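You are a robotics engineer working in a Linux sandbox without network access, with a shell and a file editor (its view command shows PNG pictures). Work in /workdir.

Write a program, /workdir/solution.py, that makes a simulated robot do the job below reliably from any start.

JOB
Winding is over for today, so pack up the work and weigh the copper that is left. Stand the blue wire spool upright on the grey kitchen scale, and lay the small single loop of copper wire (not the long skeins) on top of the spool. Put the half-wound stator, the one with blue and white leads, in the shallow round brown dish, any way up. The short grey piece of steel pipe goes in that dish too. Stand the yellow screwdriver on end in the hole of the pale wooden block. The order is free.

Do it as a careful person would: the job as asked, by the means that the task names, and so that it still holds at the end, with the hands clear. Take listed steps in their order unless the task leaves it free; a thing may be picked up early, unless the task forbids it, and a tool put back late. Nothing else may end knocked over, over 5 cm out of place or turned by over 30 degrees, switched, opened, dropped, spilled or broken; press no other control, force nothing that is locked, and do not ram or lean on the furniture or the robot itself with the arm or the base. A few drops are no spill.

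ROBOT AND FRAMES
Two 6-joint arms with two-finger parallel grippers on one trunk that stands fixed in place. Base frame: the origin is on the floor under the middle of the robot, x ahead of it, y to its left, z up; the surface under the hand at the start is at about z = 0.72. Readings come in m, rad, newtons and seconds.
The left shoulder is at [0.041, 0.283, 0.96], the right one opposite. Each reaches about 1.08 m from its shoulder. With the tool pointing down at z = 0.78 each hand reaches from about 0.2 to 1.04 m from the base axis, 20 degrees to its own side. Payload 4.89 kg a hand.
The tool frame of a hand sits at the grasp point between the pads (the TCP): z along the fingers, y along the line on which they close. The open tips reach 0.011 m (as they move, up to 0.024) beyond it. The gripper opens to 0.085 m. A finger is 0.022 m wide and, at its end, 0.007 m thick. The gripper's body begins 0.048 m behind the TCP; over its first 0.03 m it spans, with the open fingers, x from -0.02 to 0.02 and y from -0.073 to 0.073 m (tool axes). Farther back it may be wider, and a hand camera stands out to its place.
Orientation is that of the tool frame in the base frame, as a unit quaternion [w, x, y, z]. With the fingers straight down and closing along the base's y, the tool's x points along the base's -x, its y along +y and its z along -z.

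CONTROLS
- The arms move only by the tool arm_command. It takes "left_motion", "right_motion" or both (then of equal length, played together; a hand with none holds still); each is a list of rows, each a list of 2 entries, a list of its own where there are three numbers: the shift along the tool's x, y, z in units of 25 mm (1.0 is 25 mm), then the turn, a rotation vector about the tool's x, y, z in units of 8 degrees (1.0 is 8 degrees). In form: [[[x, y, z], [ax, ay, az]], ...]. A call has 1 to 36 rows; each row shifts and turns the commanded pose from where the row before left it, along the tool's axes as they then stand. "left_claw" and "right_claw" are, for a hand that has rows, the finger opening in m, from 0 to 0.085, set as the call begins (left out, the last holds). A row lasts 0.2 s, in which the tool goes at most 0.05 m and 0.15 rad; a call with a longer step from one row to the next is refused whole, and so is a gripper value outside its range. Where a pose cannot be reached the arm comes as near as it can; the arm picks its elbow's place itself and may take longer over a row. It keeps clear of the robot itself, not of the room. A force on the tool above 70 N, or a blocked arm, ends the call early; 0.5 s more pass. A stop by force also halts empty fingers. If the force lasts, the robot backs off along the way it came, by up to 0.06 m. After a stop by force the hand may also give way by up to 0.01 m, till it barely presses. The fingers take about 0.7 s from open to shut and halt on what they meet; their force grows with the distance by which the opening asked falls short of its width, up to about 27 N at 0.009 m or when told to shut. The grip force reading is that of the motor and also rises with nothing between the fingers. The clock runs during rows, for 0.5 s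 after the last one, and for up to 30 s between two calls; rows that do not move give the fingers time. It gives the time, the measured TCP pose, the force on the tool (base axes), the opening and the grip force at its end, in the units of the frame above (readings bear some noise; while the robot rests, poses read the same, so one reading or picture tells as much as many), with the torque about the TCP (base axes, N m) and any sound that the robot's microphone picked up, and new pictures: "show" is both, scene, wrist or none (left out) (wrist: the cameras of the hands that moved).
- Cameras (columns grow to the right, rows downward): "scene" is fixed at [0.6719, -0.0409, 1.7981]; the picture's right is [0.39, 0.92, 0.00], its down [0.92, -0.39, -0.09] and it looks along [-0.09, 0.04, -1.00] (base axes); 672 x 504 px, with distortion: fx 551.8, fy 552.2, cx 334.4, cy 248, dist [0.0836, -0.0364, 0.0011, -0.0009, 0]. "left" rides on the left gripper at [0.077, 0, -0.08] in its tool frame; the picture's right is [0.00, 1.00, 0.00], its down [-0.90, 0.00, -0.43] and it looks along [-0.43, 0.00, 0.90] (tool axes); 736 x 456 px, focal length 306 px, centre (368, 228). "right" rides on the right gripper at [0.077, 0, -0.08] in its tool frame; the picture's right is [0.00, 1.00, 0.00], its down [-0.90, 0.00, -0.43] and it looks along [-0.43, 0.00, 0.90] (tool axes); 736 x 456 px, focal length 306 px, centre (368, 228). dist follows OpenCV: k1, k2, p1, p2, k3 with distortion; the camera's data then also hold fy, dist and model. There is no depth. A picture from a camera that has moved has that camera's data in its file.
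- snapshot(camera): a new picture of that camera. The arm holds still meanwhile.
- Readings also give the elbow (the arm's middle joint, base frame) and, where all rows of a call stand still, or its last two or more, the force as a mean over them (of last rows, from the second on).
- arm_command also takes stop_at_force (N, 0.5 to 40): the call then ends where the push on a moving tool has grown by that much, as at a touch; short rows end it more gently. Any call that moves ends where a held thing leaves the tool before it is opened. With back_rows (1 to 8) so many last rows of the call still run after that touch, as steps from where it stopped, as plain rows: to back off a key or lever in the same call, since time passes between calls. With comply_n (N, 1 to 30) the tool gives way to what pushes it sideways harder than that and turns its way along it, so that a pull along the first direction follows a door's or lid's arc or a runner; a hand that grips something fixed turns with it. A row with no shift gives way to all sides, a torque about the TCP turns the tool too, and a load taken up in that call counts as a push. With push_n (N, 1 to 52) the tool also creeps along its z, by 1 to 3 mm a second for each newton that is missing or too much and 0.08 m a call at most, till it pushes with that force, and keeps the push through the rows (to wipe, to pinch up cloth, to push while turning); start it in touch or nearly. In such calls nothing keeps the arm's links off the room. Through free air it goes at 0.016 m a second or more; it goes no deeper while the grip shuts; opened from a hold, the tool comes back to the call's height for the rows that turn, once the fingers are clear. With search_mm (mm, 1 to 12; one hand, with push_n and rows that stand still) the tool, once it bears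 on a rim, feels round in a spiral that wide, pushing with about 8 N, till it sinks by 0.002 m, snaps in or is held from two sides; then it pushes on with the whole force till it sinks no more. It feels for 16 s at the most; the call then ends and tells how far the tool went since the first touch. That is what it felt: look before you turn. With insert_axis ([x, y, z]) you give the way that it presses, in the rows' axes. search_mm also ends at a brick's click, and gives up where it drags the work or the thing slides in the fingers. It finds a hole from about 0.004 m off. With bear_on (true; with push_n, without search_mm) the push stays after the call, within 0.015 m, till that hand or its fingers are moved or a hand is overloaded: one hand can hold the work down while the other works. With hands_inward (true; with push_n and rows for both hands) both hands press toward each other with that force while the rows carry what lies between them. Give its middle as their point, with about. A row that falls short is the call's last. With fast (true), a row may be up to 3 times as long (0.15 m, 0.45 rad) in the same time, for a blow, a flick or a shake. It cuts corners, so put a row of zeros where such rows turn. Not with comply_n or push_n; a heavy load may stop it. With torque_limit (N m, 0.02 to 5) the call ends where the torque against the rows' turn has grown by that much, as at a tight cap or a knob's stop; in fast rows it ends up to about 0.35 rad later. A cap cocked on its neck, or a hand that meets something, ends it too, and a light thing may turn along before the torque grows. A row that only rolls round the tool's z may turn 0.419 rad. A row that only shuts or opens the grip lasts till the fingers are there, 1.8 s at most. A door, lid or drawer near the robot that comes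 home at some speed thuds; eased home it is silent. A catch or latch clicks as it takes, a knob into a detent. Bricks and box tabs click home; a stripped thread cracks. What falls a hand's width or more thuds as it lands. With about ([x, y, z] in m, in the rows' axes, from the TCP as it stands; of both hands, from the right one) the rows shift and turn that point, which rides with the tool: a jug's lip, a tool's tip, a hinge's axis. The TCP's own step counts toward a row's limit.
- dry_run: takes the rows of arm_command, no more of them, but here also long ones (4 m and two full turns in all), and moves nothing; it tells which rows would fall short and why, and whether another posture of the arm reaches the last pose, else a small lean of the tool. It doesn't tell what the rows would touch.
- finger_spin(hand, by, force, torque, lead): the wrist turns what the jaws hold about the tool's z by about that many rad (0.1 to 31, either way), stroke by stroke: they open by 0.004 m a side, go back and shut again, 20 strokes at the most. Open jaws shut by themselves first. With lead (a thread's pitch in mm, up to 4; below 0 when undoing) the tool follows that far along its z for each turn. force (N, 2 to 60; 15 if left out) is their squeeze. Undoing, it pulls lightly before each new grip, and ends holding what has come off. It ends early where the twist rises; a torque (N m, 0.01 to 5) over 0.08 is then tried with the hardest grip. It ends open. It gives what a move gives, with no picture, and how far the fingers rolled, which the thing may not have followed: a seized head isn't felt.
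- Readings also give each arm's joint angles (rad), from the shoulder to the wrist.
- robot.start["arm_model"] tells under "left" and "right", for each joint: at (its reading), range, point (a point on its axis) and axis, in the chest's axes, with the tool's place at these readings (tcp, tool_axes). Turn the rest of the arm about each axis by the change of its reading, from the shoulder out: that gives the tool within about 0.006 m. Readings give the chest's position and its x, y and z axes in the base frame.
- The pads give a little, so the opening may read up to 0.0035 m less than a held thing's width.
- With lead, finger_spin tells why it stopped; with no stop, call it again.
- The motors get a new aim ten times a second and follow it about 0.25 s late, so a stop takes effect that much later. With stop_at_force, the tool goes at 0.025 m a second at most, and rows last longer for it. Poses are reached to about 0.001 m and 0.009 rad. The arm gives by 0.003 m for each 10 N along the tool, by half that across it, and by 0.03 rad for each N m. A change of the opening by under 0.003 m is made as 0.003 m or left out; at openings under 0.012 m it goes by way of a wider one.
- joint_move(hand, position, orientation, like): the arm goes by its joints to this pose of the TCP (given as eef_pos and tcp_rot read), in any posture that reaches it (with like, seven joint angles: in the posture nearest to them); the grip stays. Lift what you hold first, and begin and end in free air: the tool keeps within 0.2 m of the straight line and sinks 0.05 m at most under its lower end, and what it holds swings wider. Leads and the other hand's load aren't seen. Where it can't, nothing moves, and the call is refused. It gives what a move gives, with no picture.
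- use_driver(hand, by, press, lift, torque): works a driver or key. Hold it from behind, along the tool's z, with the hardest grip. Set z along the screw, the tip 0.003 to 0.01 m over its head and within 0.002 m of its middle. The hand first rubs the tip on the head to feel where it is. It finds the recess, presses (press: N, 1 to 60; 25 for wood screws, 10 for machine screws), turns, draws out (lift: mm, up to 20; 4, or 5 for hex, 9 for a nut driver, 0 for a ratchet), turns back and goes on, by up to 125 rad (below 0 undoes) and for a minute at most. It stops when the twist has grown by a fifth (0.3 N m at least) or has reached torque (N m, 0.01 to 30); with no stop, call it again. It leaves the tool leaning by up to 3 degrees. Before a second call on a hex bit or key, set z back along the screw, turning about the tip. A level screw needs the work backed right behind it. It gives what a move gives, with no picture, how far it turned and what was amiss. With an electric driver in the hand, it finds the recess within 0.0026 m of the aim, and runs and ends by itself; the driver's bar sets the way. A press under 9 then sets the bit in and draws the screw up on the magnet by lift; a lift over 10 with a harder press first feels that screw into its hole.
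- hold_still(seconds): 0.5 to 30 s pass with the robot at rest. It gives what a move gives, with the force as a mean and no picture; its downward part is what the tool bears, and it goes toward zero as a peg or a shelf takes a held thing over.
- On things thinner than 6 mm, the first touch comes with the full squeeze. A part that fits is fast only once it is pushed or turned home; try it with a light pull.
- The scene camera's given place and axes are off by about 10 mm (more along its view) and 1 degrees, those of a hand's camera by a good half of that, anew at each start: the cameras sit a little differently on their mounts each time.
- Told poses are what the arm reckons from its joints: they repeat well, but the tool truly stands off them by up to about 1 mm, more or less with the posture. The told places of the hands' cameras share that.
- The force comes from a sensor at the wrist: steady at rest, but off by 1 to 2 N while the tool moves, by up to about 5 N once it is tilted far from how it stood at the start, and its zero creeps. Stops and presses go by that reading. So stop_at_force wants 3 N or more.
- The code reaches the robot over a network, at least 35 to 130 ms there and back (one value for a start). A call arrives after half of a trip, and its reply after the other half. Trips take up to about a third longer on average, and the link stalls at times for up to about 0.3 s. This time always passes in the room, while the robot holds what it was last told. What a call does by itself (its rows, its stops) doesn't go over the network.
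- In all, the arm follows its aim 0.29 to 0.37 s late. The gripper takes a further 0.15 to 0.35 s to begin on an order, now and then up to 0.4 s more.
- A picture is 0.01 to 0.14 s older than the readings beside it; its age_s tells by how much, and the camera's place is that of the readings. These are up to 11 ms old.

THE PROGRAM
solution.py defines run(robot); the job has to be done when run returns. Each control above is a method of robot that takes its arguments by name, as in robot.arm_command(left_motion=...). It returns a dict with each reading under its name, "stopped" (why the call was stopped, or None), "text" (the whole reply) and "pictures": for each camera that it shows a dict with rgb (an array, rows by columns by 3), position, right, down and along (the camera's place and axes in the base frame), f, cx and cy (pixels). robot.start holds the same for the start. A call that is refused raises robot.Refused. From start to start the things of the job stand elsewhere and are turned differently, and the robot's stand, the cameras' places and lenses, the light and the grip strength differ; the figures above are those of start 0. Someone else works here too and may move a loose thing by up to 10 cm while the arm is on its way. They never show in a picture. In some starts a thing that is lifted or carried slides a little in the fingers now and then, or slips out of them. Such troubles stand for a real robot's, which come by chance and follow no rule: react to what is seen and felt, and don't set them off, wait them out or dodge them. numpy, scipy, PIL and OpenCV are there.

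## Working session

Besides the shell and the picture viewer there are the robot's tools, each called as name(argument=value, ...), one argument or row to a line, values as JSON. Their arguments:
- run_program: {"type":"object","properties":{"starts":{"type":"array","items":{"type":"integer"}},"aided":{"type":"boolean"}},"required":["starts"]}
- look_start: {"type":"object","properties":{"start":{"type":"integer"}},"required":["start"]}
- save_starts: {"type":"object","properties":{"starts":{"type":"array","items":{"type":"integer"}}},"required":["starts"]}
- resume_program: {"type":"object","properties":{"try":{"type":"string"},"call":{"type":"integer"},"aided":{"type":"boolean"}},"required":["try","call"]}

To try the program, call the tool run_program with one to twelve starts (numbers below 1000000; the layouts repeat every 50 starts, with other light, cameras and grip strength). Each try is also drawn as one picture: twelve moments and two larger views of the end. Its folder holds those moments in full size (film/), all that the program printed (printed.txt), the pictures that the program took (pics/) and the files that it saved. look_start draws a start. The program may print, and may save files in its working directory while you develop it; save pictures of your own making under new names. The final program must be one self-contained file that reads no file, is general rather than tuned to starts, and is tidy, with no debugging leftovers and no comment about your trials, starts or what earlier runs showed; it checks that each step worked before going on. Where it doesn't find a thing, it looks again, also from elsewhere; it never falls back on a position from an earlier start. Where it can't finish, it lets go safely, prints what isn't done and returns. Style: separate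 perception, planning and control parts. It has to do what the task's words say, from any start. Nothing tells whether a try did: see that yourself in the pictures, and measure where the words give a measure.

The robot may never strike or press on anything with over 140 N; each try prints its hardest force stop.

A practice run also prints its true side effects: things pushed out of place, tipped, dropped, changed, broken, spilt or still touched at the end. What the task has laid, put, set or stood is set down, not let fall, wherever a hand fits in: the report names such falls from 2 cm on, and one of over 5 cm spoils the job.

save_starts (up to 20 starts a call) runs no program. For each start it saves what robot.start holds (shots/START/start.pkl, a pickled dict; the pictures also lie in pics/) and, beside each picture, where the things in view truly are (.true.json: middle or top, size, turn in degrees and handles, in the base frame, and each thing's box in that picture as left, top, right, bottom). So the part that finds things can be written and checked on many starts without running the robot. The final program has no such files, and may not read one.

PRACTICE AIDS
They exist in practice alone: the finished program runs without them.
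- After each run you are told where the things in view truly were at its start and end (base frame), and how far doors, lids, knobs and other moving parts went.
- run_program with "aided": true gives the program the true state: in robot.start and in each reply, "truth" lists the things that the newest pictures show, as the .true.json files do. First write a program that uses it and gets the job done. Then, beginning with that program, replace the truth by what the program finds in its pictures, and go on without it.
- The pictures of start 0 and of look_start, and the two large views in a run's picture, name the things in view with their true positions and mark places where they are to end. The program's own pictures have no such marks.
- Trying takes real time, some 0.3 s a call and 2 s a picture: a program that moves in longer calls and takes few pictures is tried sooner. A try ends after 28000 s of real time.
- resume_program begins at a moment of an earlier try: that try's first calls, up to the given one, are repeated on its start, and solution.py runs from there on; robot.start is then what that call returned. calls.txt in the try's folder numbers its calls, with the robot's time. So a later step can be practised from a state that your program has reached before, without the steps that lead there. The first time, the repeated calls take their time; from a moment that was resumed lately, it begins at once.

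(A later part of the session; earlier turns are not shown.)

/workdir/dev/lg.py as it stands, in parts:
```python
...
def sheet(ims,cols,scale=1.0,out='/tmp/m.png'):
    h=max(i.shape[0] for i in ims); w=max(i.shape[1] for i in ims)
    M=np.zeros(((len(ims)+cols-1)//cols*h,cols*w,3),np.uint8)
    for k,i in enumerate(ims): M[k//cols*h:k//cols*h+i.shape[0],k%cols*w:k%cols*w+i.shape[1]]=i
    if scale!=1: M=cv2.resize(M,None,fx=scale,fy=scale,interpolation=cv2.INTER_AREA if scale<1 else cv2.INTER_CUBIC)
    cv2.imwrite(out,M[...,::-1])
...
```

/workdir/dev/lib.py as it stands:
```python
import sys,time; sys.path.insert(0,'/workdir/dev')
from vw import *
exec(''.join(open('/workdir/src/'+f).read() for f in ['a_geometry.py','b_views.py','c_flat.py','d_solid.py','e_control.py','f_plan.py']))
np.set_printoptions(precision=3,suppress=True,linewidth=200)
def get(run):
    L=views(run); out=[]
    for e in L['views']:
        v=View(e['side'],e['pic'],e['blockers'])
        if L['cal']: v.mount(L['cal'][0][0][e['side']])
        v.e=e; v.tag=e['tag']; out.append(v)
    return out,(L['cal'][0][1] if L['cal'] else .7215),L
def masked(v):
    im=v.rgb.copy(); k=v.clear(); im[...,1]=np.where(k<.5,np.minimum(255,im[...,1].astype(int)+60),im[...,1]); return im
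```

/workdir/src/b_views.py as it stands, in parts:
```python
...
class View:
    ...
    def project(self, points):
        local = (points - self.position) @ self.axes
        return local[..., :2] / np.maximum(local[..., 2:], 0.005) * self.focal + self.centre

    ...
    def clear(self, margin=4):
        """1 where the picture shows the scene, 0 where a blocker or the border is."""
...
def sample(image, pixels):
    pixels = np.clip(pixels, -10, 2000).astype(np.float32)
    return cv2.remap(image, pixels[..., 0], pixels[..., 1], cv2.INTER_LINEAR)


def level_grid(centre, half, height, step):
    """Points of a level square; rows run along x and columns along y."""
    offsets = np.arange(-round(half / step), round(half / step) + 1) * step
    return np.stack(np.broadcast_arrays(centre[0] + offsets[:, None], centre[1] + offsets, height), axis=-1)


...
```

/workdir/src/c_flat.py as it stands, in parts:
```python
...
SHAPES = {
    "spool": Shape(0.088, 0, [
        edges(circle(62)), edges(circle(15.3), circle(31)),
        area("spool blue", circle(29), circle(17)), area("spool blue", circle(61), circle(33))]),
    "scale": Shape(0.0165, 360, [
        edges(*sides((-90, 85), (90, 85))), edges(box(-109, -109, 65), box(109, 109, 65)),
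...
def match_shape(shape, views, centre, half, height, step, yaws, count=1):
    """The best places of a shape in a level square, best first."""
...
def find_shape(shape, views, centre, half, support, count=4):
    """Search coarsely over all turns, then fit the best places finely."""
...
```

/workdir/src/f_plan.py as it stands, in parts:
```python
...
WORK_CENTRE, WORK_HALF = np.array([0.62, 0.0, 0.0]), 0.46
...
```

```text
block 0.77(-0,-0) screwdriver 0.81(-2,-1,2) in:0.79 R w18.4 held 0.48(-1,-1,2) held 0.45(-4,0,-2) held 0.49(-1,-0,1) held 0.49(-1,-1,2) dz1 stand 0.54 28 => True t612
stator 0.58(0,1,2) => True t620
spool 0.55(-0,1) => True t634
spool 0.55(-0,-0) red1506 => True t645
Not done: the pipe in the dish.

start 55: the program ran to its end; ended at 897 s after 546 calls; force stops 0; side effects: none; picture: runs/025_start55/film.png
truly, at the start (base frame, m): pipe drift middle [0.892, -0.169, 0.729], turned -9.0 degrees; ceiling fan cover middle [0.411, -0.092, 0.74], turned 91.0 degrees; blue wire spool middle [0.757, 0.167, 0.766], turned 165.0 degrees; kitchen scale pan top [0.48, 0.168, 0.738], turned 0.0 degrees; small copper coil middle [0.764, 0.017, 0.723]; half-wound stator middle [0.87, -0.018, 0.778], turned -91.0 degrees; taped screwdriver middle [0.756, -0.118, 0.729], turned 21.0 degrees; pale winding stand bore top [0.5, -0.28, 0.744], turned -90.0 degrees; pale winding stand middle [0.5, -0.28, 0.742], turned -90.0 degrees; kitchen scale middle [0.48, 0.15, 0.729], turned 0.0 degrees; kitchen scale tare button middle [0.535, 0.064, 0.739], slid to -0.0 (shut 0.0, open 0.002); pliers handle middle [0.806, -0.171, 0.73], turned to -0.0 degrees (shut 0.0, open 32.0); pliers middle [0.825, -0.186, 0.73], turned 38.0 degrees
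truly, at the end (base frame, m): pipe drift middle [0.463, -0.092, 0.732], turned 0.0 degrees; ceiling fan cover middle [0.411, -0.092, 0.74], turned 91.0 degrees; blue wire spool middle [0.478, 0.174, 0.782], turned 164.0 degrees; small copper coil middle [0.483, 0.174, 0.828]; half-wound stator middle [0.87, -0.018, 0.778], turned -91.0 degrees; taped screwdriver middle [0.463, -0.278, 0.818], turned -5.0 degrees; pale winding stand bore top [0.5, -0.28, 0.744], turned -90.0 degrees; pale winding stand middle [0.5, -0.28, 0.742], turned -90.0 degrees; kitchen scale middle [0.48, 0.15, 0.729], turned 0.0 degrees
truly, parts that move: kitchen scale tare button slides from 0 (shut) to 2 (open) mm: -0 at the start, -0 to -0 on the way, -0 at the end; pliers handle turns from 0 (shut) to 32 (open) degrees: -0 at the start, -0 to -0 on the way, 0 at the end; stator bearing turns from 0 (shut) to 360 (open) degrees: 0 at the start, 0 to 0 on the way, 0 at the end
table 0.7210
dish 0.73(-0,-0) pipe NONE pipe NONE Looking over the bench for the pipe.
pipe 0.60(-0,0) in:0.68 R w15.9 in:0.67 dz1 pipe 0.57(-2,0) => True t229
dish 0.74(-0,-0) stator 0.64(-1,2,1) Setback with the stator: no hand reaches it.
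dish 0.74(-0,-0) stator 0.65(-0,2,1) Setback with the stator: no hand reaches it.
dish 0.74(-0,-0) stator 0.65(-1,2,1) Setback with the stator: no hand reaches it.
dish 0.74(-0,-0) stator 0.63(-1,2,2) Setback with the stator: no hand reaches it.
dish 0.74(-0,-0) stator 0.64(-0,1,-0) Setback with the stator: no hand reaches it.
dish 0.74(-0,-0) stator 0.63(-0,2,-1) Setback with the stator: no hand reaches it.
=> False t404
scale 0.78(-1,0) spool 0.75(-1,1) in:0.74 L w54.0 Setback with the spool: something was in the way.
scale 0.78(-1,0) spool 0.74(-1,1) in:0.74 L w54.0 in:0.61 dz-1 spool 0.72(-1,1) => True t609
spool 0.72(-1,1) loop 0.69(1,-1) in:0.71 L w32.7 in:0.54 dz-2 spool 0.73(-1,1) red0 The loop has not ended where it should.
spool 0.73(-1,1) loop NONE loop 0.56(-1,0) in:0.59 L w32.7 in:0.53 dz-2 spool 0.57(-1,1) red1403 => True t791
block 0.76(-1,1) screwdriver 0.83(-3,-0,-1) in:0.78 R w18.3 held 0.48(-1,0,-1) dz-1 stand 0.55 28 => True t874
spool 0.57(-1,1) => True t883
spool 0.57(-1,1) red1377 => True t894
Not done: the stator in the dish.

start 58: the program ran to its end; ended at 923 s after 427 calls; force stops 0; side effects: none; picture: runs/025_start58/film.png
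truly, at the start (base frame, m): pipe drift middle [0.842, -0.069, 0.729], turned -9.0 degrees; ceiling fan cover middle [0.378, 0.001, 0.74], turned -86.0 degrees; blue wire spool middle [0.704, 0.25, 0.766], turned -107.0 degrees; kitchen scale pan top [0.43, 0.268, 0.738], turned 0.0 degrees; small copper coil middle [0.714, 0.116, 0.723]; half-wound stator middle [0.82, 0.082, 0.778], turned -91.0 degrees; taped screwdriver middle [0.706, -0.018, 0.729], turned 21.0 degrees; pale winding stand bore top [0.45, -0.18, 0.744], turned -90.0 degrees; pale winding stand middle [0.45, -0.18, 0.742], turned -90.0 degrees; pliers handle middle [0.756, -0.071, 0.73], turned to -0.0 degrees (shut 0.0, open 32.0); pliers middle [0.775, -0.086, 0.73], turned 38.0 degrees; stator lead middle [0.827, 0.087, 0.825]; flowered oilcloth middle [0.761, 0.043, 0.72], its own corners [[0.549, 0.336, 0.72], [0.566, -0.257, 0.72], [0.978, -0.263, 0.72], [0.985, 0.344, 0.72]], 100% lying open; thin copper skein middle [0.835, -0.174, 0.728]; thick copper skein middle [0.834, -0.156, 0.724]; pin punch middle [0.842, -0.144, 0.725], turned -105.0 degrees
truly, at the end (base frame, m): pipe drift middle [0.429, -0.001, 0.732], turned 2.0 degrees; ceiling fan cover middle [0.378, 0.001, 0.74], turned -86.0 degrees; blue wire spool middle [0.429, 0.273, 0.782], turned -108.0 degrees; small copper coil middle [0.429, 0.274, 0.827]; half-wound stator middle [0.366, -0.002, 0.784], turned -93.0 degrees; taped screwdriver middle [0.413, -0.177, 0.818], turned -5.0 degrees; pale winding stand bore top [0.45, -0.18, 0.744], turned -90.0 degrees; kitchen scale middle [0.43, 0.25, 0.729], turned 0.0 degrees; pale winding stand middle [0.45, -0.18, 0.742], turned -90.0 degrees; kitchen scale tare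 button middle [0.485, 0.164, 0.739], slid to -0.0 (shut 0.0, open 0.002); paint brush middle [0.515, -0.77, 0.728], turned -84.0 degrees; long screwdriver middle [0.77, -0.625, 0.73], turned -90.0 degrees; fully wound stator middle [0.65, -0.77, 0.808], turned -90.0 degrees
truly, parts that move: pliers handle turns from 0 (shut) to 32 (open) degrees: -0 at the start, -0 to -0 on the way, 0 at the end; kitchen scale tare button slides from 0 (shut) to 2 (open) mm: -0 at the start, -0 to -0 on the way, -0 at the end; stator bearing turns from 0 (shut) to 360 (open) degrees: 0 at the start, 0 to 0 on the way, 0 at the end; vice screw turns from 0 (shut) to 5040 (open) degrees: 0.1 at the start, 0.1 to 0.1 on the way, 0.1 at the end; vice tommy bar slides from 0 (shut) to 132 (open) mm: -0 at the start, -0 to -0 on the way, -0 at the end
table 0.7212
dish 0.73(1,-1) pipe 0.62(0,1) in:0.71 R w16.0 in:0.68 dz2 pipe NONE pipe NONE Looking over the bench for the pipe.
pipe NONE pipe NONE pipe 0.63(615,361) pipe 0.65(616,362) The pipe has not ended where it should.
dish 0.73(-0,-1) pipe 0.66(621,366) Setback with the pipe: no hand reaches it.
dish 0.73(1,-1) pipe 0.66(621,368) Setback with the pipe: no hand reaches it.
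dish 0.74(-0,-1) pipe 0.68(621,367) Setback with the pipe: no hand reaches it.
dish 0.73(1,-1) pipe 0.67(621,367) Setback with the pipe: no hand reaches it.
dish 0.74(1,-1) pipe 0.67(621,368) Setback with the pipe: no hand reaches it.
=> False t399
dish 0.73(-0,-1) stator 0.67(0,2,1) in:0.59 L w12.9 in:0.66 dz8 stator 0.61(0,1,1) => True t482
scale 0.77(-1,1) spool 0.75(0,1) in:0.74 L w54.4 Setback with the spool: something was in the way.
scale 0.77(-1,1) spool 0.75(0,1) in:0.73 L w54.1 in:0.61 dz-1 spool 0.72(-0,1) => True t701
spool 0.73(-0,1) loop 0.65(2,-0) in:0.70 L w32.0 in:0.53 dz-2 spool 0.57(-0,0) red1361 => True t788
block 0.77(-0,1) screwdriver 0.82(-2,-0,-1) in:0.79 R w18.4 held 0.47(1,0,0) dz-0 stand 0.54 28 => True t883
stator 0.61(1,1,1) => True t891
spool 0.57(-0,1) => True t909
spool 0.57(-0,1) red1362 => True t919
Not done: the pipe in the dish.

start 64: the program ran to its end; ended at 713 s after 351 calls; force stops 0; side effects: none; picture: runs/025_start64/film.png
truly, at the start (base frame, m): pipe drift middle [0.792, -0.119, 0.729], turned -9.0 degrees; ceiling fan cover middle [0.35, -0.02, 0.74], turned -90.0 degrees; blue wire spool middle [0.633, 0.24, 0.765], turned -101.0 degrees; kitchen scale pan top [0.38, 0.218, 0.738], turned 0.0 degrees; small copper coil middle [0.664, 0.066, 0.723]; half-wound stator middle [0.77, 0.032, 0.778], turned -91.0 degrees; taped screwdriver middle [0.656, -0.068, 0.729], turned 21.0 degrees; pale winding stand bore top [0.4, -0.23, 0.744], turned -90.0 degrees; pale winding stand middle [0.4, -0.23, 0.742], turned -90.0 degrees; pliers handle middle [0.706, -0.121, 0.73], turned to -0.0 degrees (shut 0.0, open 32.0); pliers middle [0.725, -0.136, 0.73], turned 38.0 degrees; kitchen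 scale middle [0.38, 0.2, 0.729], turned 0.0 degrees; stator lead middle [0.777, 0.037, 0.825]; kitchen scale tare button middle [0.435, 0.114, 0.739], slid to -0.0 (shut 0.0, open 0.002); flowered oilcloth middle [0.711, -0.007, 0.72], its own corners [[0.499, 0.286, 0.72], [0.516, -0.307, 0.72], [0.928, -0.313, 0.72], [0.935, 0.294, 0.72]], 100% lying open; stator lead middle [0.781, 0.064, 0.81]
truly, at the end (base frame, m): pipe drift middle [0.792, -0.119, 0.729], turned -9.0 degrees; ceiling fan cover middle [0.35, -0.02, 0.74], turned -90.0 degrees; blue wire spool middle [0.379, 0.224, 0.782], turned -101.0 degrees; small copper coil middle [0.378, 0.223, 0.827]; half-wound stator middle [0.349, -0.046, 0.782], turned -95.0 degrees; taped screwdriver middle [0.363, -0.229, 0.818], turned -3.0 degrees; pale winding stand bore top [0.4, -0.23, 0.744], turned -90.0 degrees; pale winding stand middle [0.4, -0.23, 0.742], turned -90.0 degrees; kitchen scale middle [0.38, 0.2, 0.729], turned 0.0 degrees; long screwdriver middle [0.72, -0.675, 0.73], turned -90.0 degrees; fully wound stator middle [0.6, -0.82, 0.808], turned -90.0 degrees
truly, parts that move: pliers handle turns from 0 (shut) to 32 (open) degrees: -0 at the start, -0 to -0 on the way, 0 at the end; kitchen scale tare button slides from 0 (shut) to 2 (open) mm: -0 at the start, -0 to -0 on the way, -0 at the end; stator bearing turns from 0 (shut) to 360 (open) degrees: 0 at the start, 0 to 0 on the way, 0 at the end; vice screw turns from 0 (shut) to 5040 (open) degrees: 0.1 at the start, 0.1 to 0.1 on the way, 0.1 at the end; vice tommy bar slides from 0 (shut) to 132 (open) mm: -0 at the start, -0 to -0 on the way, -0 at the end
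table 0.7221
dish 0.73(0,-0) pipe 0.65(221,439) Setback with the pipe: no hand reaches it.
dish 0.73(0,-0) pipe 0.65(221,441) Setback with the pipe: no hand reaches it.
dish 0.73(0,-0) pipe 0.66(221,441) Setback with the pipe: no hand reaches it.
dish 0.73(0,-0) pipe 0.65(221,441) Setback with the pipe: no hand reaches it.
dish 0.73(0,-0) pipe 0.66(221,441) Setback with the pipe: no hand reaches it.
dish 0.73(0,-0) pipe 0.66(222,441) Setback with the pipe: no hand reaches it.
=> False t213
dish 0.73(0,-0) stator 0.68(1,2,2) in:0.54 L w12.7 in:0.69 dz1 stator 0.70(1,0,3) => True t291
scale 0.77(0,-1) spool 0.75(0,2) in:0.75 L w54.0 Setback with the spool: it is caught on something.
scale 0.77(0,-1) spool 0.75(-0,1) in:0.75 L w53.6 in:0.59 dz0 spool 0.73(1,0) => True t501
spool 0.72(1,0) loop 0.66(3,-1) in:0.69 L w29.5 in:0.51 dz-2 spool 0.55(1,0) red1552 => True t587
block 0.77(1,-0) screwdriver 0.84(-2,-1,1) in:0.78 R w18.4 held 0.55(-0,0,1) dz-0 stand 0.55 28 => True t669
stator 0.68(0,0,3) => True t682
spool 0.55(1,0) => True t699
spool 0.56(1,0) red1566 => True t710
Not done: the pipe in the dish.

start 52: the program ran to its end; ended at 764 s after 336 calls; force stops 0; side effects: none; picture: runs/025_start52/film.png
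truly, at the start (base frame, m): pipe drift middle [0.892, -0.069, 0.729], turned -9.0 degrees; ceiling fan cover middle [0.443, -0.002, 0.74], turned -87.0 degrees; blue wire spool middle [0.941, 0.305, 0.766], turned -86.0 degrees; kitchen scale pan top [0.48, 0.268, 0.738], turned 0.0 degrees; small copper coil middle [0.764, 0.117, 0.723]; half-wound stator middle [0.87, 0.082, 0.778], turned -91.0 degrees; taped screwdriver middle [0.756, -0.018, 0.729], turned 21.0 degrees; pale winding stand bore top [0.5, -0.18, 0.744], turned -90.0 degrees; kitchen scale tare button middle [0.535, 0.164, 0.739], slid to -0.0 (shut 0.0, open 0.002); kitchen scale middle [0.48, 0.25, 0.729], turned 0.0 degrees; pale winding stand middle [0.5, -0.18, 0.742], turned -90.0 degrees; stator lead middle [0.877, 0.087, 0.825]; stator lead middle [0.881, 0.115, 0.81]; stator lead middle [0.887, 0.119, 0.808]; woven sack middle [0.807, 0.057, 0.721], its own corners [[0.587, 0.346, 0.721], [0.608, -0.231, 0.722], [1.032, -0.248, 0.721], [1.045, 0.366, 0.721]], 100% lying open; flowered oilcloth middle [0.811, 0.043, 0.72], its own corners [[0.599, 0.336, 0.72], [0.616, -0.257, 0.72], [1.028, -0.263, 0.72], [1.035, 0.345, 0.72]], 100% lying open
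truly, at the end (base frame, m): pipe drift middle [0.495, -0.002, 0.732], turned 0.0 degrees; ceiling fan cover middle [0.443, -0.002, 0.74], turned -87.0 degrees; blue wire spool middle [0.481, 0.274, 0.782], turned -85.0 degrees; small copper coil middle [0.481, 0.276, 0.827]; half-wound stator middle [0.878, 0.062, 0.779], turned -97.0 degrees; taped screwdriver middle [0.464, -0.179, 0.818], turned -2.0 degrees; pale winding stand bore top [0.5, -0.18, 0.744], turned -90.0 degrees; kitchen scale middle [0.48, 0.25, 0.729], turned 0.0 degrees; pale winding stand middle [0.5, -0.18, 0.742], turned -90.0 degrees; kitchen scale tare button middle [0.535, 0.164, 0.739], slid to -0.0 (shut 0.0, open 0.002); paint brush middle [0.565, -0.77, 0.728], turned -84.0 degrees; tape drawer middle [0.46, -0.394, 0.586], slid to 0.0 (shut 0.0, open 0.32)
truly, parts that move: kitchen scale tare button slides from 0 (shut) to 2 (open) mm: -0 at the start, -0 to -0 on the way, -0 at the end; pliers handle turns from 0 (shut) to 32 (open) degrees: -0 at the start, -0 to -0 on the way, -0 at the end; tool drawer slides from 0 (shut) to 320 (open) mm: 0 at the start, 0 to 0 on the way, 0 at the end; tape drawer slides from 0 (shut) to 320 (open) mm: 0 at the start, 0 to 0 on the way, 0 at the end; stator bearing turns from 0 (shut) to 360 (open) degrees: 0 at the start, 0 to 0 on the way, -0 at the end; vice screw turns from 0 (shut) to 5040 (open) degrees: 0.1 at the start, 0.1 to 0.1 on the way, 0.1 at the end; vice tommy bar slides from 0 (shut) to 132 (open) mm: -0 at the start, -0 to -0 on the way, -0 at the end
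table 0.7218
dish 0.74(-0,1) pipe 0.69(2,0) in:0.68 R w16.1 in:0.63 dz-2 pipe 0.61(-1,0) => True t161
dish 0.74(1,-1) stator 0.69(1,2,2) in:0.61 L w12.7 Setback with the stator: its way was barred.
While putting the stator back, it slipped out of the fingers.
dish 0.74(1,-1) stator NONE stator NONE Looking over the bench for the stator.
stator NONE stator NONE stator NONE Looking over the bench for the stator.
stator NONE stator NONE stator NONE Setback with the stator: the stator was not found.
=> False t439
scale 0.78(1,1) spool 0.72(-1,0) in:0.73 L w53.3 in:0.60 dz-1 spool 0.71(-1,1) => True t562
spool 0.72(-1,1) loop 0.68(2,-1) in:0.71 L w32.0 in:0.48 dz-2 spool 0.56(-1,1) red1510 => True t650
block 0.77(2,1) screwdriver 0.83(-2,-1,0) in:0.79 R w18.5 held 0.48(0,0,1) held 0.48(1,-1,-1) dz-1 stand 0.56 28 => True t741
spool 0.56(-1,-0) => True t751
spool 0.56(0,-0) red1514 => True t761
Not done: the stator in the dish.

start 53: the program ran to its end; ended at 723 s after 297 calls; force stops 0; side effects: none; picture: runs/025_start53/film.png
truly, at the start (base frame, m): pipe drift middle [0.892, -0.119, 0.729], turned -9.0 degrees; ceiling fan cover middle [0.397, -0.045, 0.74], turned -175.0 degrees; blue wire spool middle [0.941, 0.255, 0.766], turned -86.0 degrees; kitchen scale pan top [0.48, 0.218, 0.738], turned 0.0 degrees; small copper coil middle [0.764, 0.067, 0.723]; half-wound stator middle [0.87, 0.032, 0.778], turned -91.0 degrees; taped screwdriver middle [0.756, -0.068, 0.729], turned 21.0 degrees; pale winding stand bore top [0.5, -0.23, 0.744], turned -90.0 degrees; pale winding stand middle [0.5, -0.23, 0.742], turned -90.0 degrees; kitchen scale middle [0.48, 0.2, 0.729], turned 0.0 degrees; kitchen scale tare button middle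 [0.535, 0.114, 0.739], slid to -0.0 (shut 0.0, open 0.002)
truly, at the end (base frame, m): pipe drift middle [0.45, -0.045, 0.732], turned 1.0 degrees; ceiling fan cover middle [0.397, -0.045, 0.74], turned -175.0 degrees; blue wire spool middle [0.481, 0.219, 0.782], turned -85.0 degrees; small copper coil middle [0.485, 0.219, 0.827]; half-wound stator middle [0.389, -0.062, 0.782], turned -94.0 degrees; taped screwdriver middle [0.463, -0.228, 0.818], turned -5.0 degrees; pale winding stand bore top [0.5, -0.23, 0.744], turned -90.0 degrees; pale winding stand middle [0.5, -0.23, 0.742], turned -90.0 degrees; kitchen scale middle [0.48, 0.2, 0.729], turned 0.0 degrees
truly, parts that move: kitchen scale tare button slides from 0 (shut) to 2 (open) mm: -0 at the start, -0 to -0 on the way, -0 at the end; pliers handle turns from 0 (shut) to 32 (open) degrees: -0 at the start, -0 to -0 on the way, 0 at the end; stator bearing turns from 0 (shut) to 360 (open) degrees: 0 at the start, 0 to 0 on the way, -0 at the end; tool drawer slides from 0 (shut) to 320 (open) mm: 0 at the start, 0 to 0 on the way, 0 at the end; vice screw turns from 0 (shut) to 5040 (open) degrees: 0.1 at the start, 0.1 to 0.1 on the way, 0.1 at the end; vice tommy bar slides from 0 (shut) to 132 (open) mm: -0 at the start, -0 to -0 on the way, -0 at the end
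table 0.7220
dish 0.71(1,0) pipe 0.69(0,-0) in:0.68 R w16.0 in:0.55 dz-0 pipe 0.57(0,4) => True t163
dish 0.71(1,0) stator 0.69(0,1,1) in:0.62 L w12.7 in:0.64 dz-0 stator 0.69(-1,0,2) => True t254
scale 0.78(1,-1) spool 0.72(-1,-0) in:0.71 L w53.2 in:0.60 dz0 spool 0.70(-0,1) => True t388
spool 0.71(-0,-0) loop 0.67(1,-1) in:0.70 L w33.3 Setback with the loop: the fingers did not keep it.
spool 0.71(-0,-0) loop 0.60(1,-1) in:0.64 L w33.6 in:0.49 dz-2 spool 0.56(-0,-0) red1555 => True t537
block 0.77(-1,1) screwdriver 0.82(-3,-0,-0) in:0.77 R w18.4 Setback with the screwdriver: it slipped out of the fingers.
block 0.77(-1,1) screwdriver 0.81(-1,-0,-1) in:0.75 R w18.4 held 0.49(0,0,0) held 0.51(-0,1,0) dz-1 stand 0.57 28 => True t675
stator 0.62(-1,-0,3) => True t689
spool 0.56(-0,-0) => True t709
spool 0.56(-0,-0) red1536 => True t720
The job is done.

start 56: the program ran to its end; ended at 628 s after 236 calls; force stops 0; side effects: none; picture: runs/025_start56/film.png
truly, at the start (base frame, m): pipe drift middle [0.792, -0.119, 0.729], turned -9.0 degrees; ceiling fan cover middle [0.329, -0.055, 0.74], turned 0.0 degrees; blue wire spool middle [0.841, 0.255, 0.766], turned -86.0 degrees; kitchen scale pan top [0.38, 0.218, 0.738], turned 0.0 degrees; small copper coil middle [0.664, 0.067, 0.723]; half-wound stator middle [0.77, 0.032, 0.778], turned -91.0 degrees; taped screwdriver middle [0.656, -0.068, 0.729], turned 21.0 degrees; pale winding stand bore top [0.4, -0.23, 0.744], turned -90.0 degrees; pale winding stand middle [0.4, -0.23, 0.742], turned -90.0 degrees; stator lead middle [0.781, 0.065, 0.81]; stator lead middle [0.787, 0.069, 0.808]; stator lead middle [0.777, 0.037, 0.825]; kitchen scale tare button middle [0.435, 0.114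, 0.739], slid to -0.0 (shut 0.0, open 0.002); kitchen scale middle [0.38, 0.2, 0.729], turned 0.0 degrees; pliers handle middle [0.706, -0.121, 0.73], turned to -0.0 degrees (shut 0.0, open 32.0); pliers middle [0.725, -0.136, 0.73], turned 38.0 degrees
truly, at the end (base frame, m): pipe drift middle [0.383, -0.055, 0.732], turned 2.0 degrees; ceiling fan cover middle [0.329, -0.055, 0.74], turned 0.0 degrees; blue wire spool middle [0.38, 0.219, 0.782], turned -86.0 degrees; kitchen scale pan top [0.38, 0.218, 0.738], turned 0.0 degrees; small copper coil middle [0.381, 0.22, 0.827]; half-wound stator middle [0.316, -0.054, 0.784], turned -93.0 degrees; taped screwdriver middle [0.363, -0.228, 0.818], turned -3.0 degrees; pale winding stand bore top [0.4, -0.23, 0.744], turned -90.0 degrees; pale winding stand middle [0.4, -0.23, 0.742], turned -90.0 degrees; kitchen scale middle [0.38, 0.2, 0.729], turned 0.0 degrees; long screwdriver middle [0.72, -0.675, 0.73], turned -90.0 degrees; fully wound stator middle [0.6, -0.82, 0.808], turned -90.0 degrees
truly, parts that move: kitchen scale tare button slides from 0 (shut) to 2 (open) mm: -0 at the start, -0 to -0 on the way, -0 at the end; pliers handle turns from 0 (shut) to 32 (open) degrees: -0 at the start, -0 to -0 on the way, 0 at the end; stator bearing turns from 0 (shut) to 360 (open) degrees: 0 at the start, 0 to 0 on the way, -0 at the end; vice screw turns from 0 (shut) to 5040 (open) degrees: 0.1 at the start, 0.1 to 0.1 on the way, 0.1 at the end; vice tommy bar slides from 0 (shut) to 132 (open) mm: -0 at the start, -0 to -0 on the way, -0 at the end
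table 0.7215
dish 0.74(-0,0) pipe 0.67(0,-0) in:0.74 R w16.0 in:0.68 dz-2 pipe 0.57(2,1) => True t169
dish 0.75(-0,0) stator 0.71(1,2,1) in:0.57 L w12.9 in:0.68 dz0 stator 0.62(-0,0,1) => True t262
scale 0.78(0,-1) spool 0.74(-1,-0) in:0.73 L w53.5 in:0.60 dz-1 spool 0.71(0,0) => True t401
spool 0.72(0,0) loop 0.66(2,-1) in:0.69 L w30.5 in:0.49 dz-2 spool 0.54(0,0) red1580 => True t494
block 0.77(-0,-0) screwdriver 0.84(-2,-1,-0) in:0.79 R w17.9 held 0.49(0,0,-0) dz-1 stand 0.54 28 => True t581
stator 0.61(-0,-0,2) => True t596
spool 0.54(0,0) => True t614
spool 0.55(0,0) red1581 => True t625
The job is done.

start 59: the program ran to its end; ended at 589 s after 236 calls; force stops 0; side effects: none; picture: runs/025_start59/film.png
truly, at the start (base frame, m): pipe drift middle [0.842, -0.119, 0.729], turned -9.0 degrees; ceiling fan cover middle [0.4, -0.02, 0.74], turned -90.0 degrees; blue wire spool middle [0.729, 0.201, 0.765], turned -11.0 degrees; kitchen scale pan top [0.43, 0.218, 0.738], turned 0.0 degrees; small copper coil middle [0.714, 0.066, 0.723]; half-wound stator middle [0.82, 0.032, 0.778], turned -91.0 degrees; taped screwdriver middle [0.706, -0.068, 0.729], turned 21.0 degrees; pale winding stand bore top [0.45, -0.23, 0.744], turned -90.0 degrees; pale winding stand middle [0.45, -0.23, 0.742], turned -90.0 degrees; pliers handle middle [0.756, -0.121, 0.73], turned to -0.0 degrees (shut 0.0, open 32.0); pliers middle [0.775, -0.136, 0.73], turned 38.0 degrees; thin copper skein middle [0.835, -0.224, 0.728]; thick copper skein middle [0.834, -0.206, 0.724]; kitchen scale middle [0.43, 0.2, 0.729], turned 0.0 degrees; thick copper skein middle [0.852, -0.231, 0.725]; pin punch middle [0.842, -0.194, 0.725], turned -105.0 degrees
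truly, at the end (base frame, m): pipe drift middle [0.452, -0.02, 0.732], turned 0.0 degrees; ceiling fan cover middle [0.4, -0.02, 0.74], turned -90.0 degrees; blue wire spool middle [0.429, 0.221, 0.782], turned -12.0 degrees; small copper coil middle [0.43, 0.22, 0.827]; half-wound stator middle [0.39, -0.016, 0.784], turned -92.0 degrees; taped screwdriver middle [0.413, -0.227, 0.818], turned -5.0 degrees; pale winding stand bore top [0.45, -0.23, 0.744], turned -90.0 degrees; pale winding stand middle [0.45, -0.23, 0.742], turned -90.0 degrees; kitchen scale middle [0.43, 0.2, 0.729], turned 0.0 degrees; long screwdriver middle [0.77, -0.675, 0.73], turned -90.0 degrees
truly, parts that move: pliers handle turns from 0 (shut) to 32 (open) degrees: -0 at the start, -0 to -0 on the way, -0 at the end; kitchen scale tare button slides from 0 (shut) to 2 (open) mm: -0 at the start, -0 to -0 on the way, -0 at the end; stator bearing turns from 0 (shut) to 360 (open) degrees: 0 at the start, 0 to 0 on the way, 0 at the end
table 0.7222
dish 0.76(-1,-2) pipe 0.57(1,-2) in:0.77 R w15.9 in:0.69 dz-0 pipe 0.66(-1,-1) => True t169
dish 0.75(-1,-2) stator 0.67(-0,-1,2) in:0.59 L w12.8 in:0.72 dz-0 stator 0.61(-1,-2,1) => True t254
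scale 0.79(-1,-2) spool 0.72(-1,-2) in:0.73 L w53.6 in:0.59 dz-0 spool 0.67(-2,-1) => True t378
spool 0.68(-2,-1) loop 0.69(1,-3) in:0.70 L w29.6 in:0.48 dz-2 spool 0.51(-2,-1) red1633 => True t469
block 0.77(-0,-1) screwdriver 0.87(-2,-2,-0) in:0.78 R w18.4 held 0.50(-1,-0,0) dz-1 stand 0.59 28 => True t553
stator 0.63(-1,-2,3) => True t562
spool 0.51(-2,-1) => True t575
spool 0.51(-2,-1) red1628 => True t586
The job is done.

start 61: the program ran to its end; ended at 612 s after 235 calls; force stops 0; side effects: none; picture: runs/025_start61/film.png
truly, at the start (base frame, m): pipe drift middle [0.842, -0.069, 0.729], turned -9.0 degrees; ceiling fan cover middle [0.368, -0.008, 0.74], turned -89.0 degrees; blue wire spool middle [0.891, 0.304, 0.766], turned -86.0 degrees; kitchen scale pan top [0.43, 0.268, 0.738], turned 0.0 degrees; small copper coil middle [0.714, 0.116, 0.723]; half-wound stator middle [0.82, 0.082, 0.778], turned -91.0 degrees; taped screwdriver middle [0.706, -0.018, 0.729], turned 21.0 degrees; pale winding stand bore top [0.45, -0.18, 0.744], turned -90.0 degrees; pale winding stand middle [0.45, -0.18, 0.742], turned -90.0 degrees; kitchen scale tare button middle [0.485, 0.164, 0.739], slid to -0.0 (shut 0.0, open 0.002); kitchen scale middle [0.43, 0.25, 0.729], turned 0.0 degrees; pliers handle middle [0.756, -0.071, 0.73], turned to -0.0 degrees (shut 0.0, open 32.0); pliers middle [0.775, -0.086, 0.73], turned 38.0 degrees; thin copper skein middle [0.835, -0.174, 0.728]; thick copper skein middle [0.834, -0.156, 0.724]; pin punch middle [0.842, -0.144, 0.725], turned -105.0 degrees
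truly, at the end (base frame, m): pipe drift middle [0.418, -0.007, 0.732], turned 0.0 degrees; ceiling fan cover middle [0.368, -0.008, 0.74], turned -89.0 degrees; blue wire spool middle [0.43, 0.272, 0.782], turned -85.0 degrees; small copper coil middle [0.429, 0.271, 0.827]; half-wound stator middle [0.355, -0.009, 0.784], turned -93.0 degrees; taped screwdriver middle [0.411, -0.179, 0.819], turned -2.0 degrees; pale winding stand bore top [0.45, -0.18, 0.744], turned -90.0 degrees; kitchen scale middle [0.43, 0.25, 0.729], turned 0.0 degrees; pale winding stand middle [0.45, -0.18, 0.742], turned -90.0 degrees; kitchen scale tare button middle [0.485, 0.164, 0.739], slid to -0.0 (shut 0.0, open 0.002); paint brush middle [0.515, -0.77, 0.728], turned -84.0 degrees; fully wound stator middle [0.65, -0.77, 0.808], turned -90.0 degrees; long screwdriver middle [0.77, -0.625, 0.73], turned -90.0 degrees
truly, parts that move: kitchen scale tare button slides from 0 (shut) to 2 (open) mm: -0 at the start, -0 to -0 on the way, -0 at the end; pliers handle turns from 0 (shut) to 32 (open) degrees: -0 at the start, -0 to -0 on the way, -0 at the end; stator bearing turns from 0 (shut) to 360 (open) degrees: 0 at the start, 0 to 0 on the way, -0 at the end; vice screw turns from 0 (shut) to 5040 (open) degrees: 0.1 at the start, 0.1 to 0.1 on the way, 0.1 at the end; vice tommy bar slides from 0 (shut) to 132 (open) mm: -0 at the start, -0 to -0 on the way, -0 at the end; vice jaw slides from 0 (shut) to 70 (open) mm: 0 at the start, 0 to 0 on the way, 0 at the end
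table 0.7224
dish 0.75(-0,1) pipe 0.61(7,-1) in:0.75 R w16.0 in:0.63 dz-6 pipe 0.66(-1,0) => True t170
dish 0.75(-0,-1) stator 0.70(1,1,3) in:0.58 L w12.8 in:0.69 dz1 stator 0.61(1,-0,4) => True t257
scale 0.79(-1,1) spool 0.74(-0,1) in:0.74 L w53.1 in:0.59 dz-1 spool 0.71(-1,-0) => True t390
spool 0.72(-1,-0) loop 0.68(2,0) in:0.69 L w33.3 in:0.49 dz-3 spool 0.55(-1,-0) red1466 => True t481
block 0.79(1,1) screwdriver 0.87(-2,-1,1) in:0.80 R w18.2 held 0.49(0,0,-0) dz-2 stand 0.58 30 => True t574
stator 0.60(0,-0,3) => True t582
spool 0.55(-1,-0) => True t599
spool 0.56(-1,-0) red1493 => True t609
The job is done.

start 72: the program ran to its end; ended at 673 s after 269 calls; force stops 0; side effects: none; picture: runs/025_start72/film.png
truly, at the start (base frame, m): pipe drift middle [0.842, -0.119, 0.729], turned -9.0 degrees; ceiling fan cover middle [0.4, -0.02, 0.74], turned -90.0 degrees; blue wire spool middle [0.74, 0.194, 0.765], turned 14.0 degrees; kitchen scale pan top [0.43, 0.218, 0.738], turned 0.0 degrees; small copper coil middle [0.714, 0.066, 0.723]; half-wound stator middle [0.82, 0.032, 0.778], turned -91.0 degrees; taped screwdriver middle [0.706, -0.068, 0.729], turned 21.0 degrees; pale winding stand bore top [0.45, -0.23, 0.744], turned -90.0 degrees; pale winding stand middle [0.45, -0.23, 0.742], turned -90.0 degrees; kitchen scale tare button middle [0.485, 0.114, 0.739], slid to -0.0 (shut 0.0, open 0.002); kitchen scale middle [0.43, 0.2, 0.729], turned 0.0 degrees; stator lead middle [0.831, 0.064, 0.81]; stator lead middle [0.837, 0.069, 0.808]; stator lead middle [0.827, 0.037, 0.825]; pliers handle middle [0.756, -0.121, 0.73], turned to -0.0 degrees (shut 0.0, open 32.0); pliers middle [0.775, -0.136, 0.73], turned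 38.0 degrees
truly, at the end (base frame, m): pipe drift middle [0.45, -0.021, 0.732], turned 0.0 degrees; ceiling fan cover middle [0.4, -0.02, 0.74], turned -90.0 degrees; blue wire spool middle [0.43, 0.223, 0.782], turned 14.0 degrees; small copper coil middle [0.432, 0.225, 0.827]; half-wound stator middle [0.386, -0.02, 0.784], turned -92.0 degrees; taped screwdriver middle [0.413, -0.229, 0.818], turned -3.0 degrees; pale winding stand bore top [0.45, -0.23, 0.744], turned -90.0 degrees; pale winding stand middle [0.45, -0.23, 0.742], turned -90.0 degrees; kitchen scale middle [0.43, 0.2, 0.729], turned 0.0 degrees; long screwdriver middle [0.77, -0.675, 0.73], turned -90.0 degrees
truly, parts that move: kitchen scale tare button slides from 0 (shut) to 2 (open) mm: -0 at the start, -0 to -0 on the way, -0 at the end; pliers handle turns from 0 (shut) to 32 (open) degrees: -0 at the start, -0 to -0 on the way, 0 at the end; stator bearing turns from 0 (shut) to 360 (open) degrees: 0 at the start, 0 to 0 on the way, -0 at the end
table 0.7218
dish 0.75(-1,-0) pipe 0.62(8,-2) in:0.72 R w16.1 in:0.66 dz-3 pipe 0.68(-0,-0) => True t171
dish 0.75(-1,-2) stator 0.68(0,-0,1) in:0.60 L w12.9 Setback with the stator: its way was barred.
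While putting the stator back, it slipped out of the fingers.
dish 0.75(-1,-0) stator 0.67(0,-1,2) stator 0.66(-0,-1,1) in:0.54 L w12.9 in:0.70 dz1 stator 0.63(-0,-0,2) => True t331
scale 0.79(-1,-1) spool 0.75(-0,-1) in:0.74 L w53.9 in:0.61 dz-1 spool 0.71(0,-0) => True t456
spool 0.72(0,-0) loop 0.67(2,-1) in:0.68 L w31.8 in:0.52 dz-2 spool 0.56(0,-0) red1443 => True t547
block 0.78(-0,-0) screwdriver 0.86(-2,-2,-0) in:0.79 R w18.5 held 0.62(-0,-0,1) held 0.63(-1,0,0) dz-0 stand 0.59 28 => True t634
stator 0.62(-0,-0,2) => True t643
spool 0.56(0,-0) => True t659
spool 0.56(0,-0) red1448 => True t670
The job is done.
```

```bash
cd /workdir
cat > dev/p0.py <<'EOF'
import sys; sys.path.insert(0,'dev')
from lib import *
ims=[]
for s in (15,17,54,55,58,64,52,53,56,59,61,72):
    V,z,L=get('025_start%d'%s)
    S=[v for v in V if v.tag=='survey'][:12]
    t=np.array([v.e['truth'] for v in V if 'pipe drift' in v.e['truth']][0]['pipe drift']['centre'])
    cl=find_shape(SHAPES['pipe'],S,WORK_CENTRE,WORK_HALF,z,count=5)
    print(s,[(round(c.score,2),tuple((c.point[:2]-t[:2]).round(2))) for c in cl])
    if s in(15,17,58,55):
        k=0
        for n,half,i,res in L['finds']:
            if n=='pipe' and res[0][0]>0.56 and k<3 and np.linalg.norm(res[0][1][:2]-np.array(V[i-1].e['truth']['pipe drift']['centre'])[:2])>0.02:
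                k+=1
                v=V[i-2]; g=level_grid(res[0][1],0.05,res[0][1][2],0.0005); ims.append(lab(sample(v.rgb,v.project(g)),'%d %.2f'%(s,res[0][0]),0.5))
        ex=[i for i,v in enumerate(V) if v.tag=='ex_pipe']
        for i in ex[1::3]:
            v=V[i]; c=np.array(v.e['truth']['pipe drift']['centre'])
            if np.linalg.norm(v.position[:2]-c[:2])<0.1:
                g=level_grid(c,0.05,c[2],0.0005); ims.append(lab(sample(v.rgb,v.project(g)),'%d true'%s,0.5))
sheet(ims,7,1.1)
EOF
python3 dev/p0.py 2>&1 | sed 's/np.float64//g'
```

```text
15 [(0.53, ((0.19), (0.41))), (0.53, ((-0.01), (-0.16))), (0.52, ((-0.05), (-0.16))), (0.49, ((0.06), (-0.22))), (0.43, ((0.22), (0.36)))]
17 [(0.65, ((0.0), (0.0))), (0.54, ((-0.02), (-0.16))), (0.52, ((0.06), (-0.21))), (0.51, ((0.12), (0.04))), (0.45, ((-0.6), (0.56)))]
54 [(0.53, ((0.17), (0.4))), (0.52, ((0.22), (-0.02))), (0.52, ((-0.02), (-0.16))), (0.51, ((0.06), (-0.22))), (0.49, ((-0.61), (0.42)))]
55 [(0.64, ((0.0), (0.0))), (0.55, ((0.12), (-0.23))), (0.49, ((0.06), (-0.21))), (0.48, ((0.16), (-0.14))), (0.47, ((-0.64), (0.02)))]
58 [(0.59, ((0.0), (0.0))), (0.53, ((-0.02), (-0.16))), (0.52, ((0.17), (0.4))), (0.51, ((-0.61), (0.42))), (0.49, ((-0.13), (0.46)))]
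64 [(0.62, ((0.2), (0.42))), (0.62, ((0.0), (-0.0))), (0.57, ((-0.55), (0.45))), (0.56, ((-0.57), (0.44))), (0.52, ((-0.57), (0.57)))]
52 [(0.64, ((0.0), (0.0))), (0.53, ((-0.01), (-0.16))), (0.49, ((0.12), (-0.0))), (0.48, ((-0.73), (-0.14))), (0.47, ((-0.64), (-0.07)))]
53 [(0.62, ((0.0), (0.0))), (0.5, ((0.02), (0.45))), (0.48, ((0.06), (-0.21))), (0.48, ((-0.64), (-0.03))), (0.47, ((0.12), (0.04)))]
56 [(0.63, ((0.0), (-0.0))), (0.6, ((0.2), (0.42))), (0.57, ((-0.55), (0.45))), (0.56, ((-0.63), (0.14))), (0.5, ((-0.57), (0.36)))]
59 [(0.69, ((0.0), (-0.0))), (0.59, ((0.19), (0.42))), (0.53, ((-0.62), (-0.07))), (0.51, ((0.14), (-0.25))), (0.49, ((0.21), (0.45)))]
61 [(0.64, ((0.0), (0.0))), (0.5, ((0.11), (0.25))), (0.5, ((-0.61), (0.42))), (0.48, ((0.21), (0.4))), (0.47, ((0.06), (-0.22)))]
72 [(0.66, ((0.0), (-0.0))), (0.6, ((0.19), (0.42))), (0.53, ((0.22), (-0.17))), (0.5, ((0.11), (-0.21))), (0.49, ((0.06), (-0.22)))]
```

View /tmp/m.png

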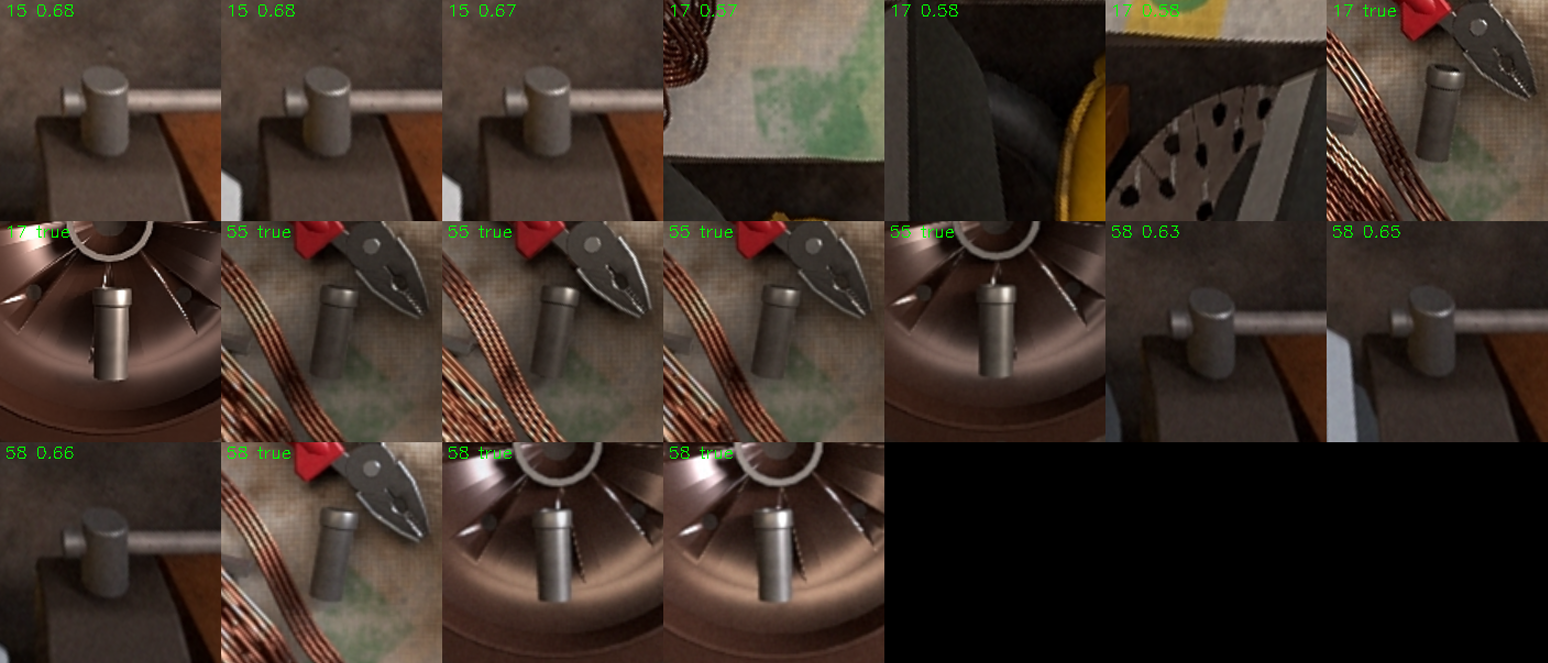

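```bash
cd /workdir; cat > dev/p1.py <<'EOF'
import sys; sys.path.insert(0,'dev')
from lib import *
ims=[]
for s in (15,54,58,61,55,59):
    V,z,L=get('025_start%d'%s)
    S=[v for v in V if v.tag=='survey'][:12]
    t=np.array([v.e['truth'] for v in V if 'pipe drift' in v.e['truth']][0]['pipe drift']['centre']); t[2]=z+0.008
    row=[]
    for i in (2,3,4,5,8,9,10,11):
        v=S[i]; g=level_grid(t,0.045,t[2],0.0005); px=v.project(g); im=sample(v.rgb,px); k=sample(v.clear(),px); im[k<.5]//=3
        sc=match_shape(SHAPES['pipe'],[v],t,0.004,t[2],0.0015,[171.])[0].score
        d=v.position-t; w=(d[2]/np.linalg.norm(d))**6/(d@d)
        ims.append(lab(im,'%d v%d %.2f w%.1f'%(s,i,sc,w),0.45))
sheet(ims,8,1.05)
EOF
python3 dev/p1.py
```

```text
(no output)
```

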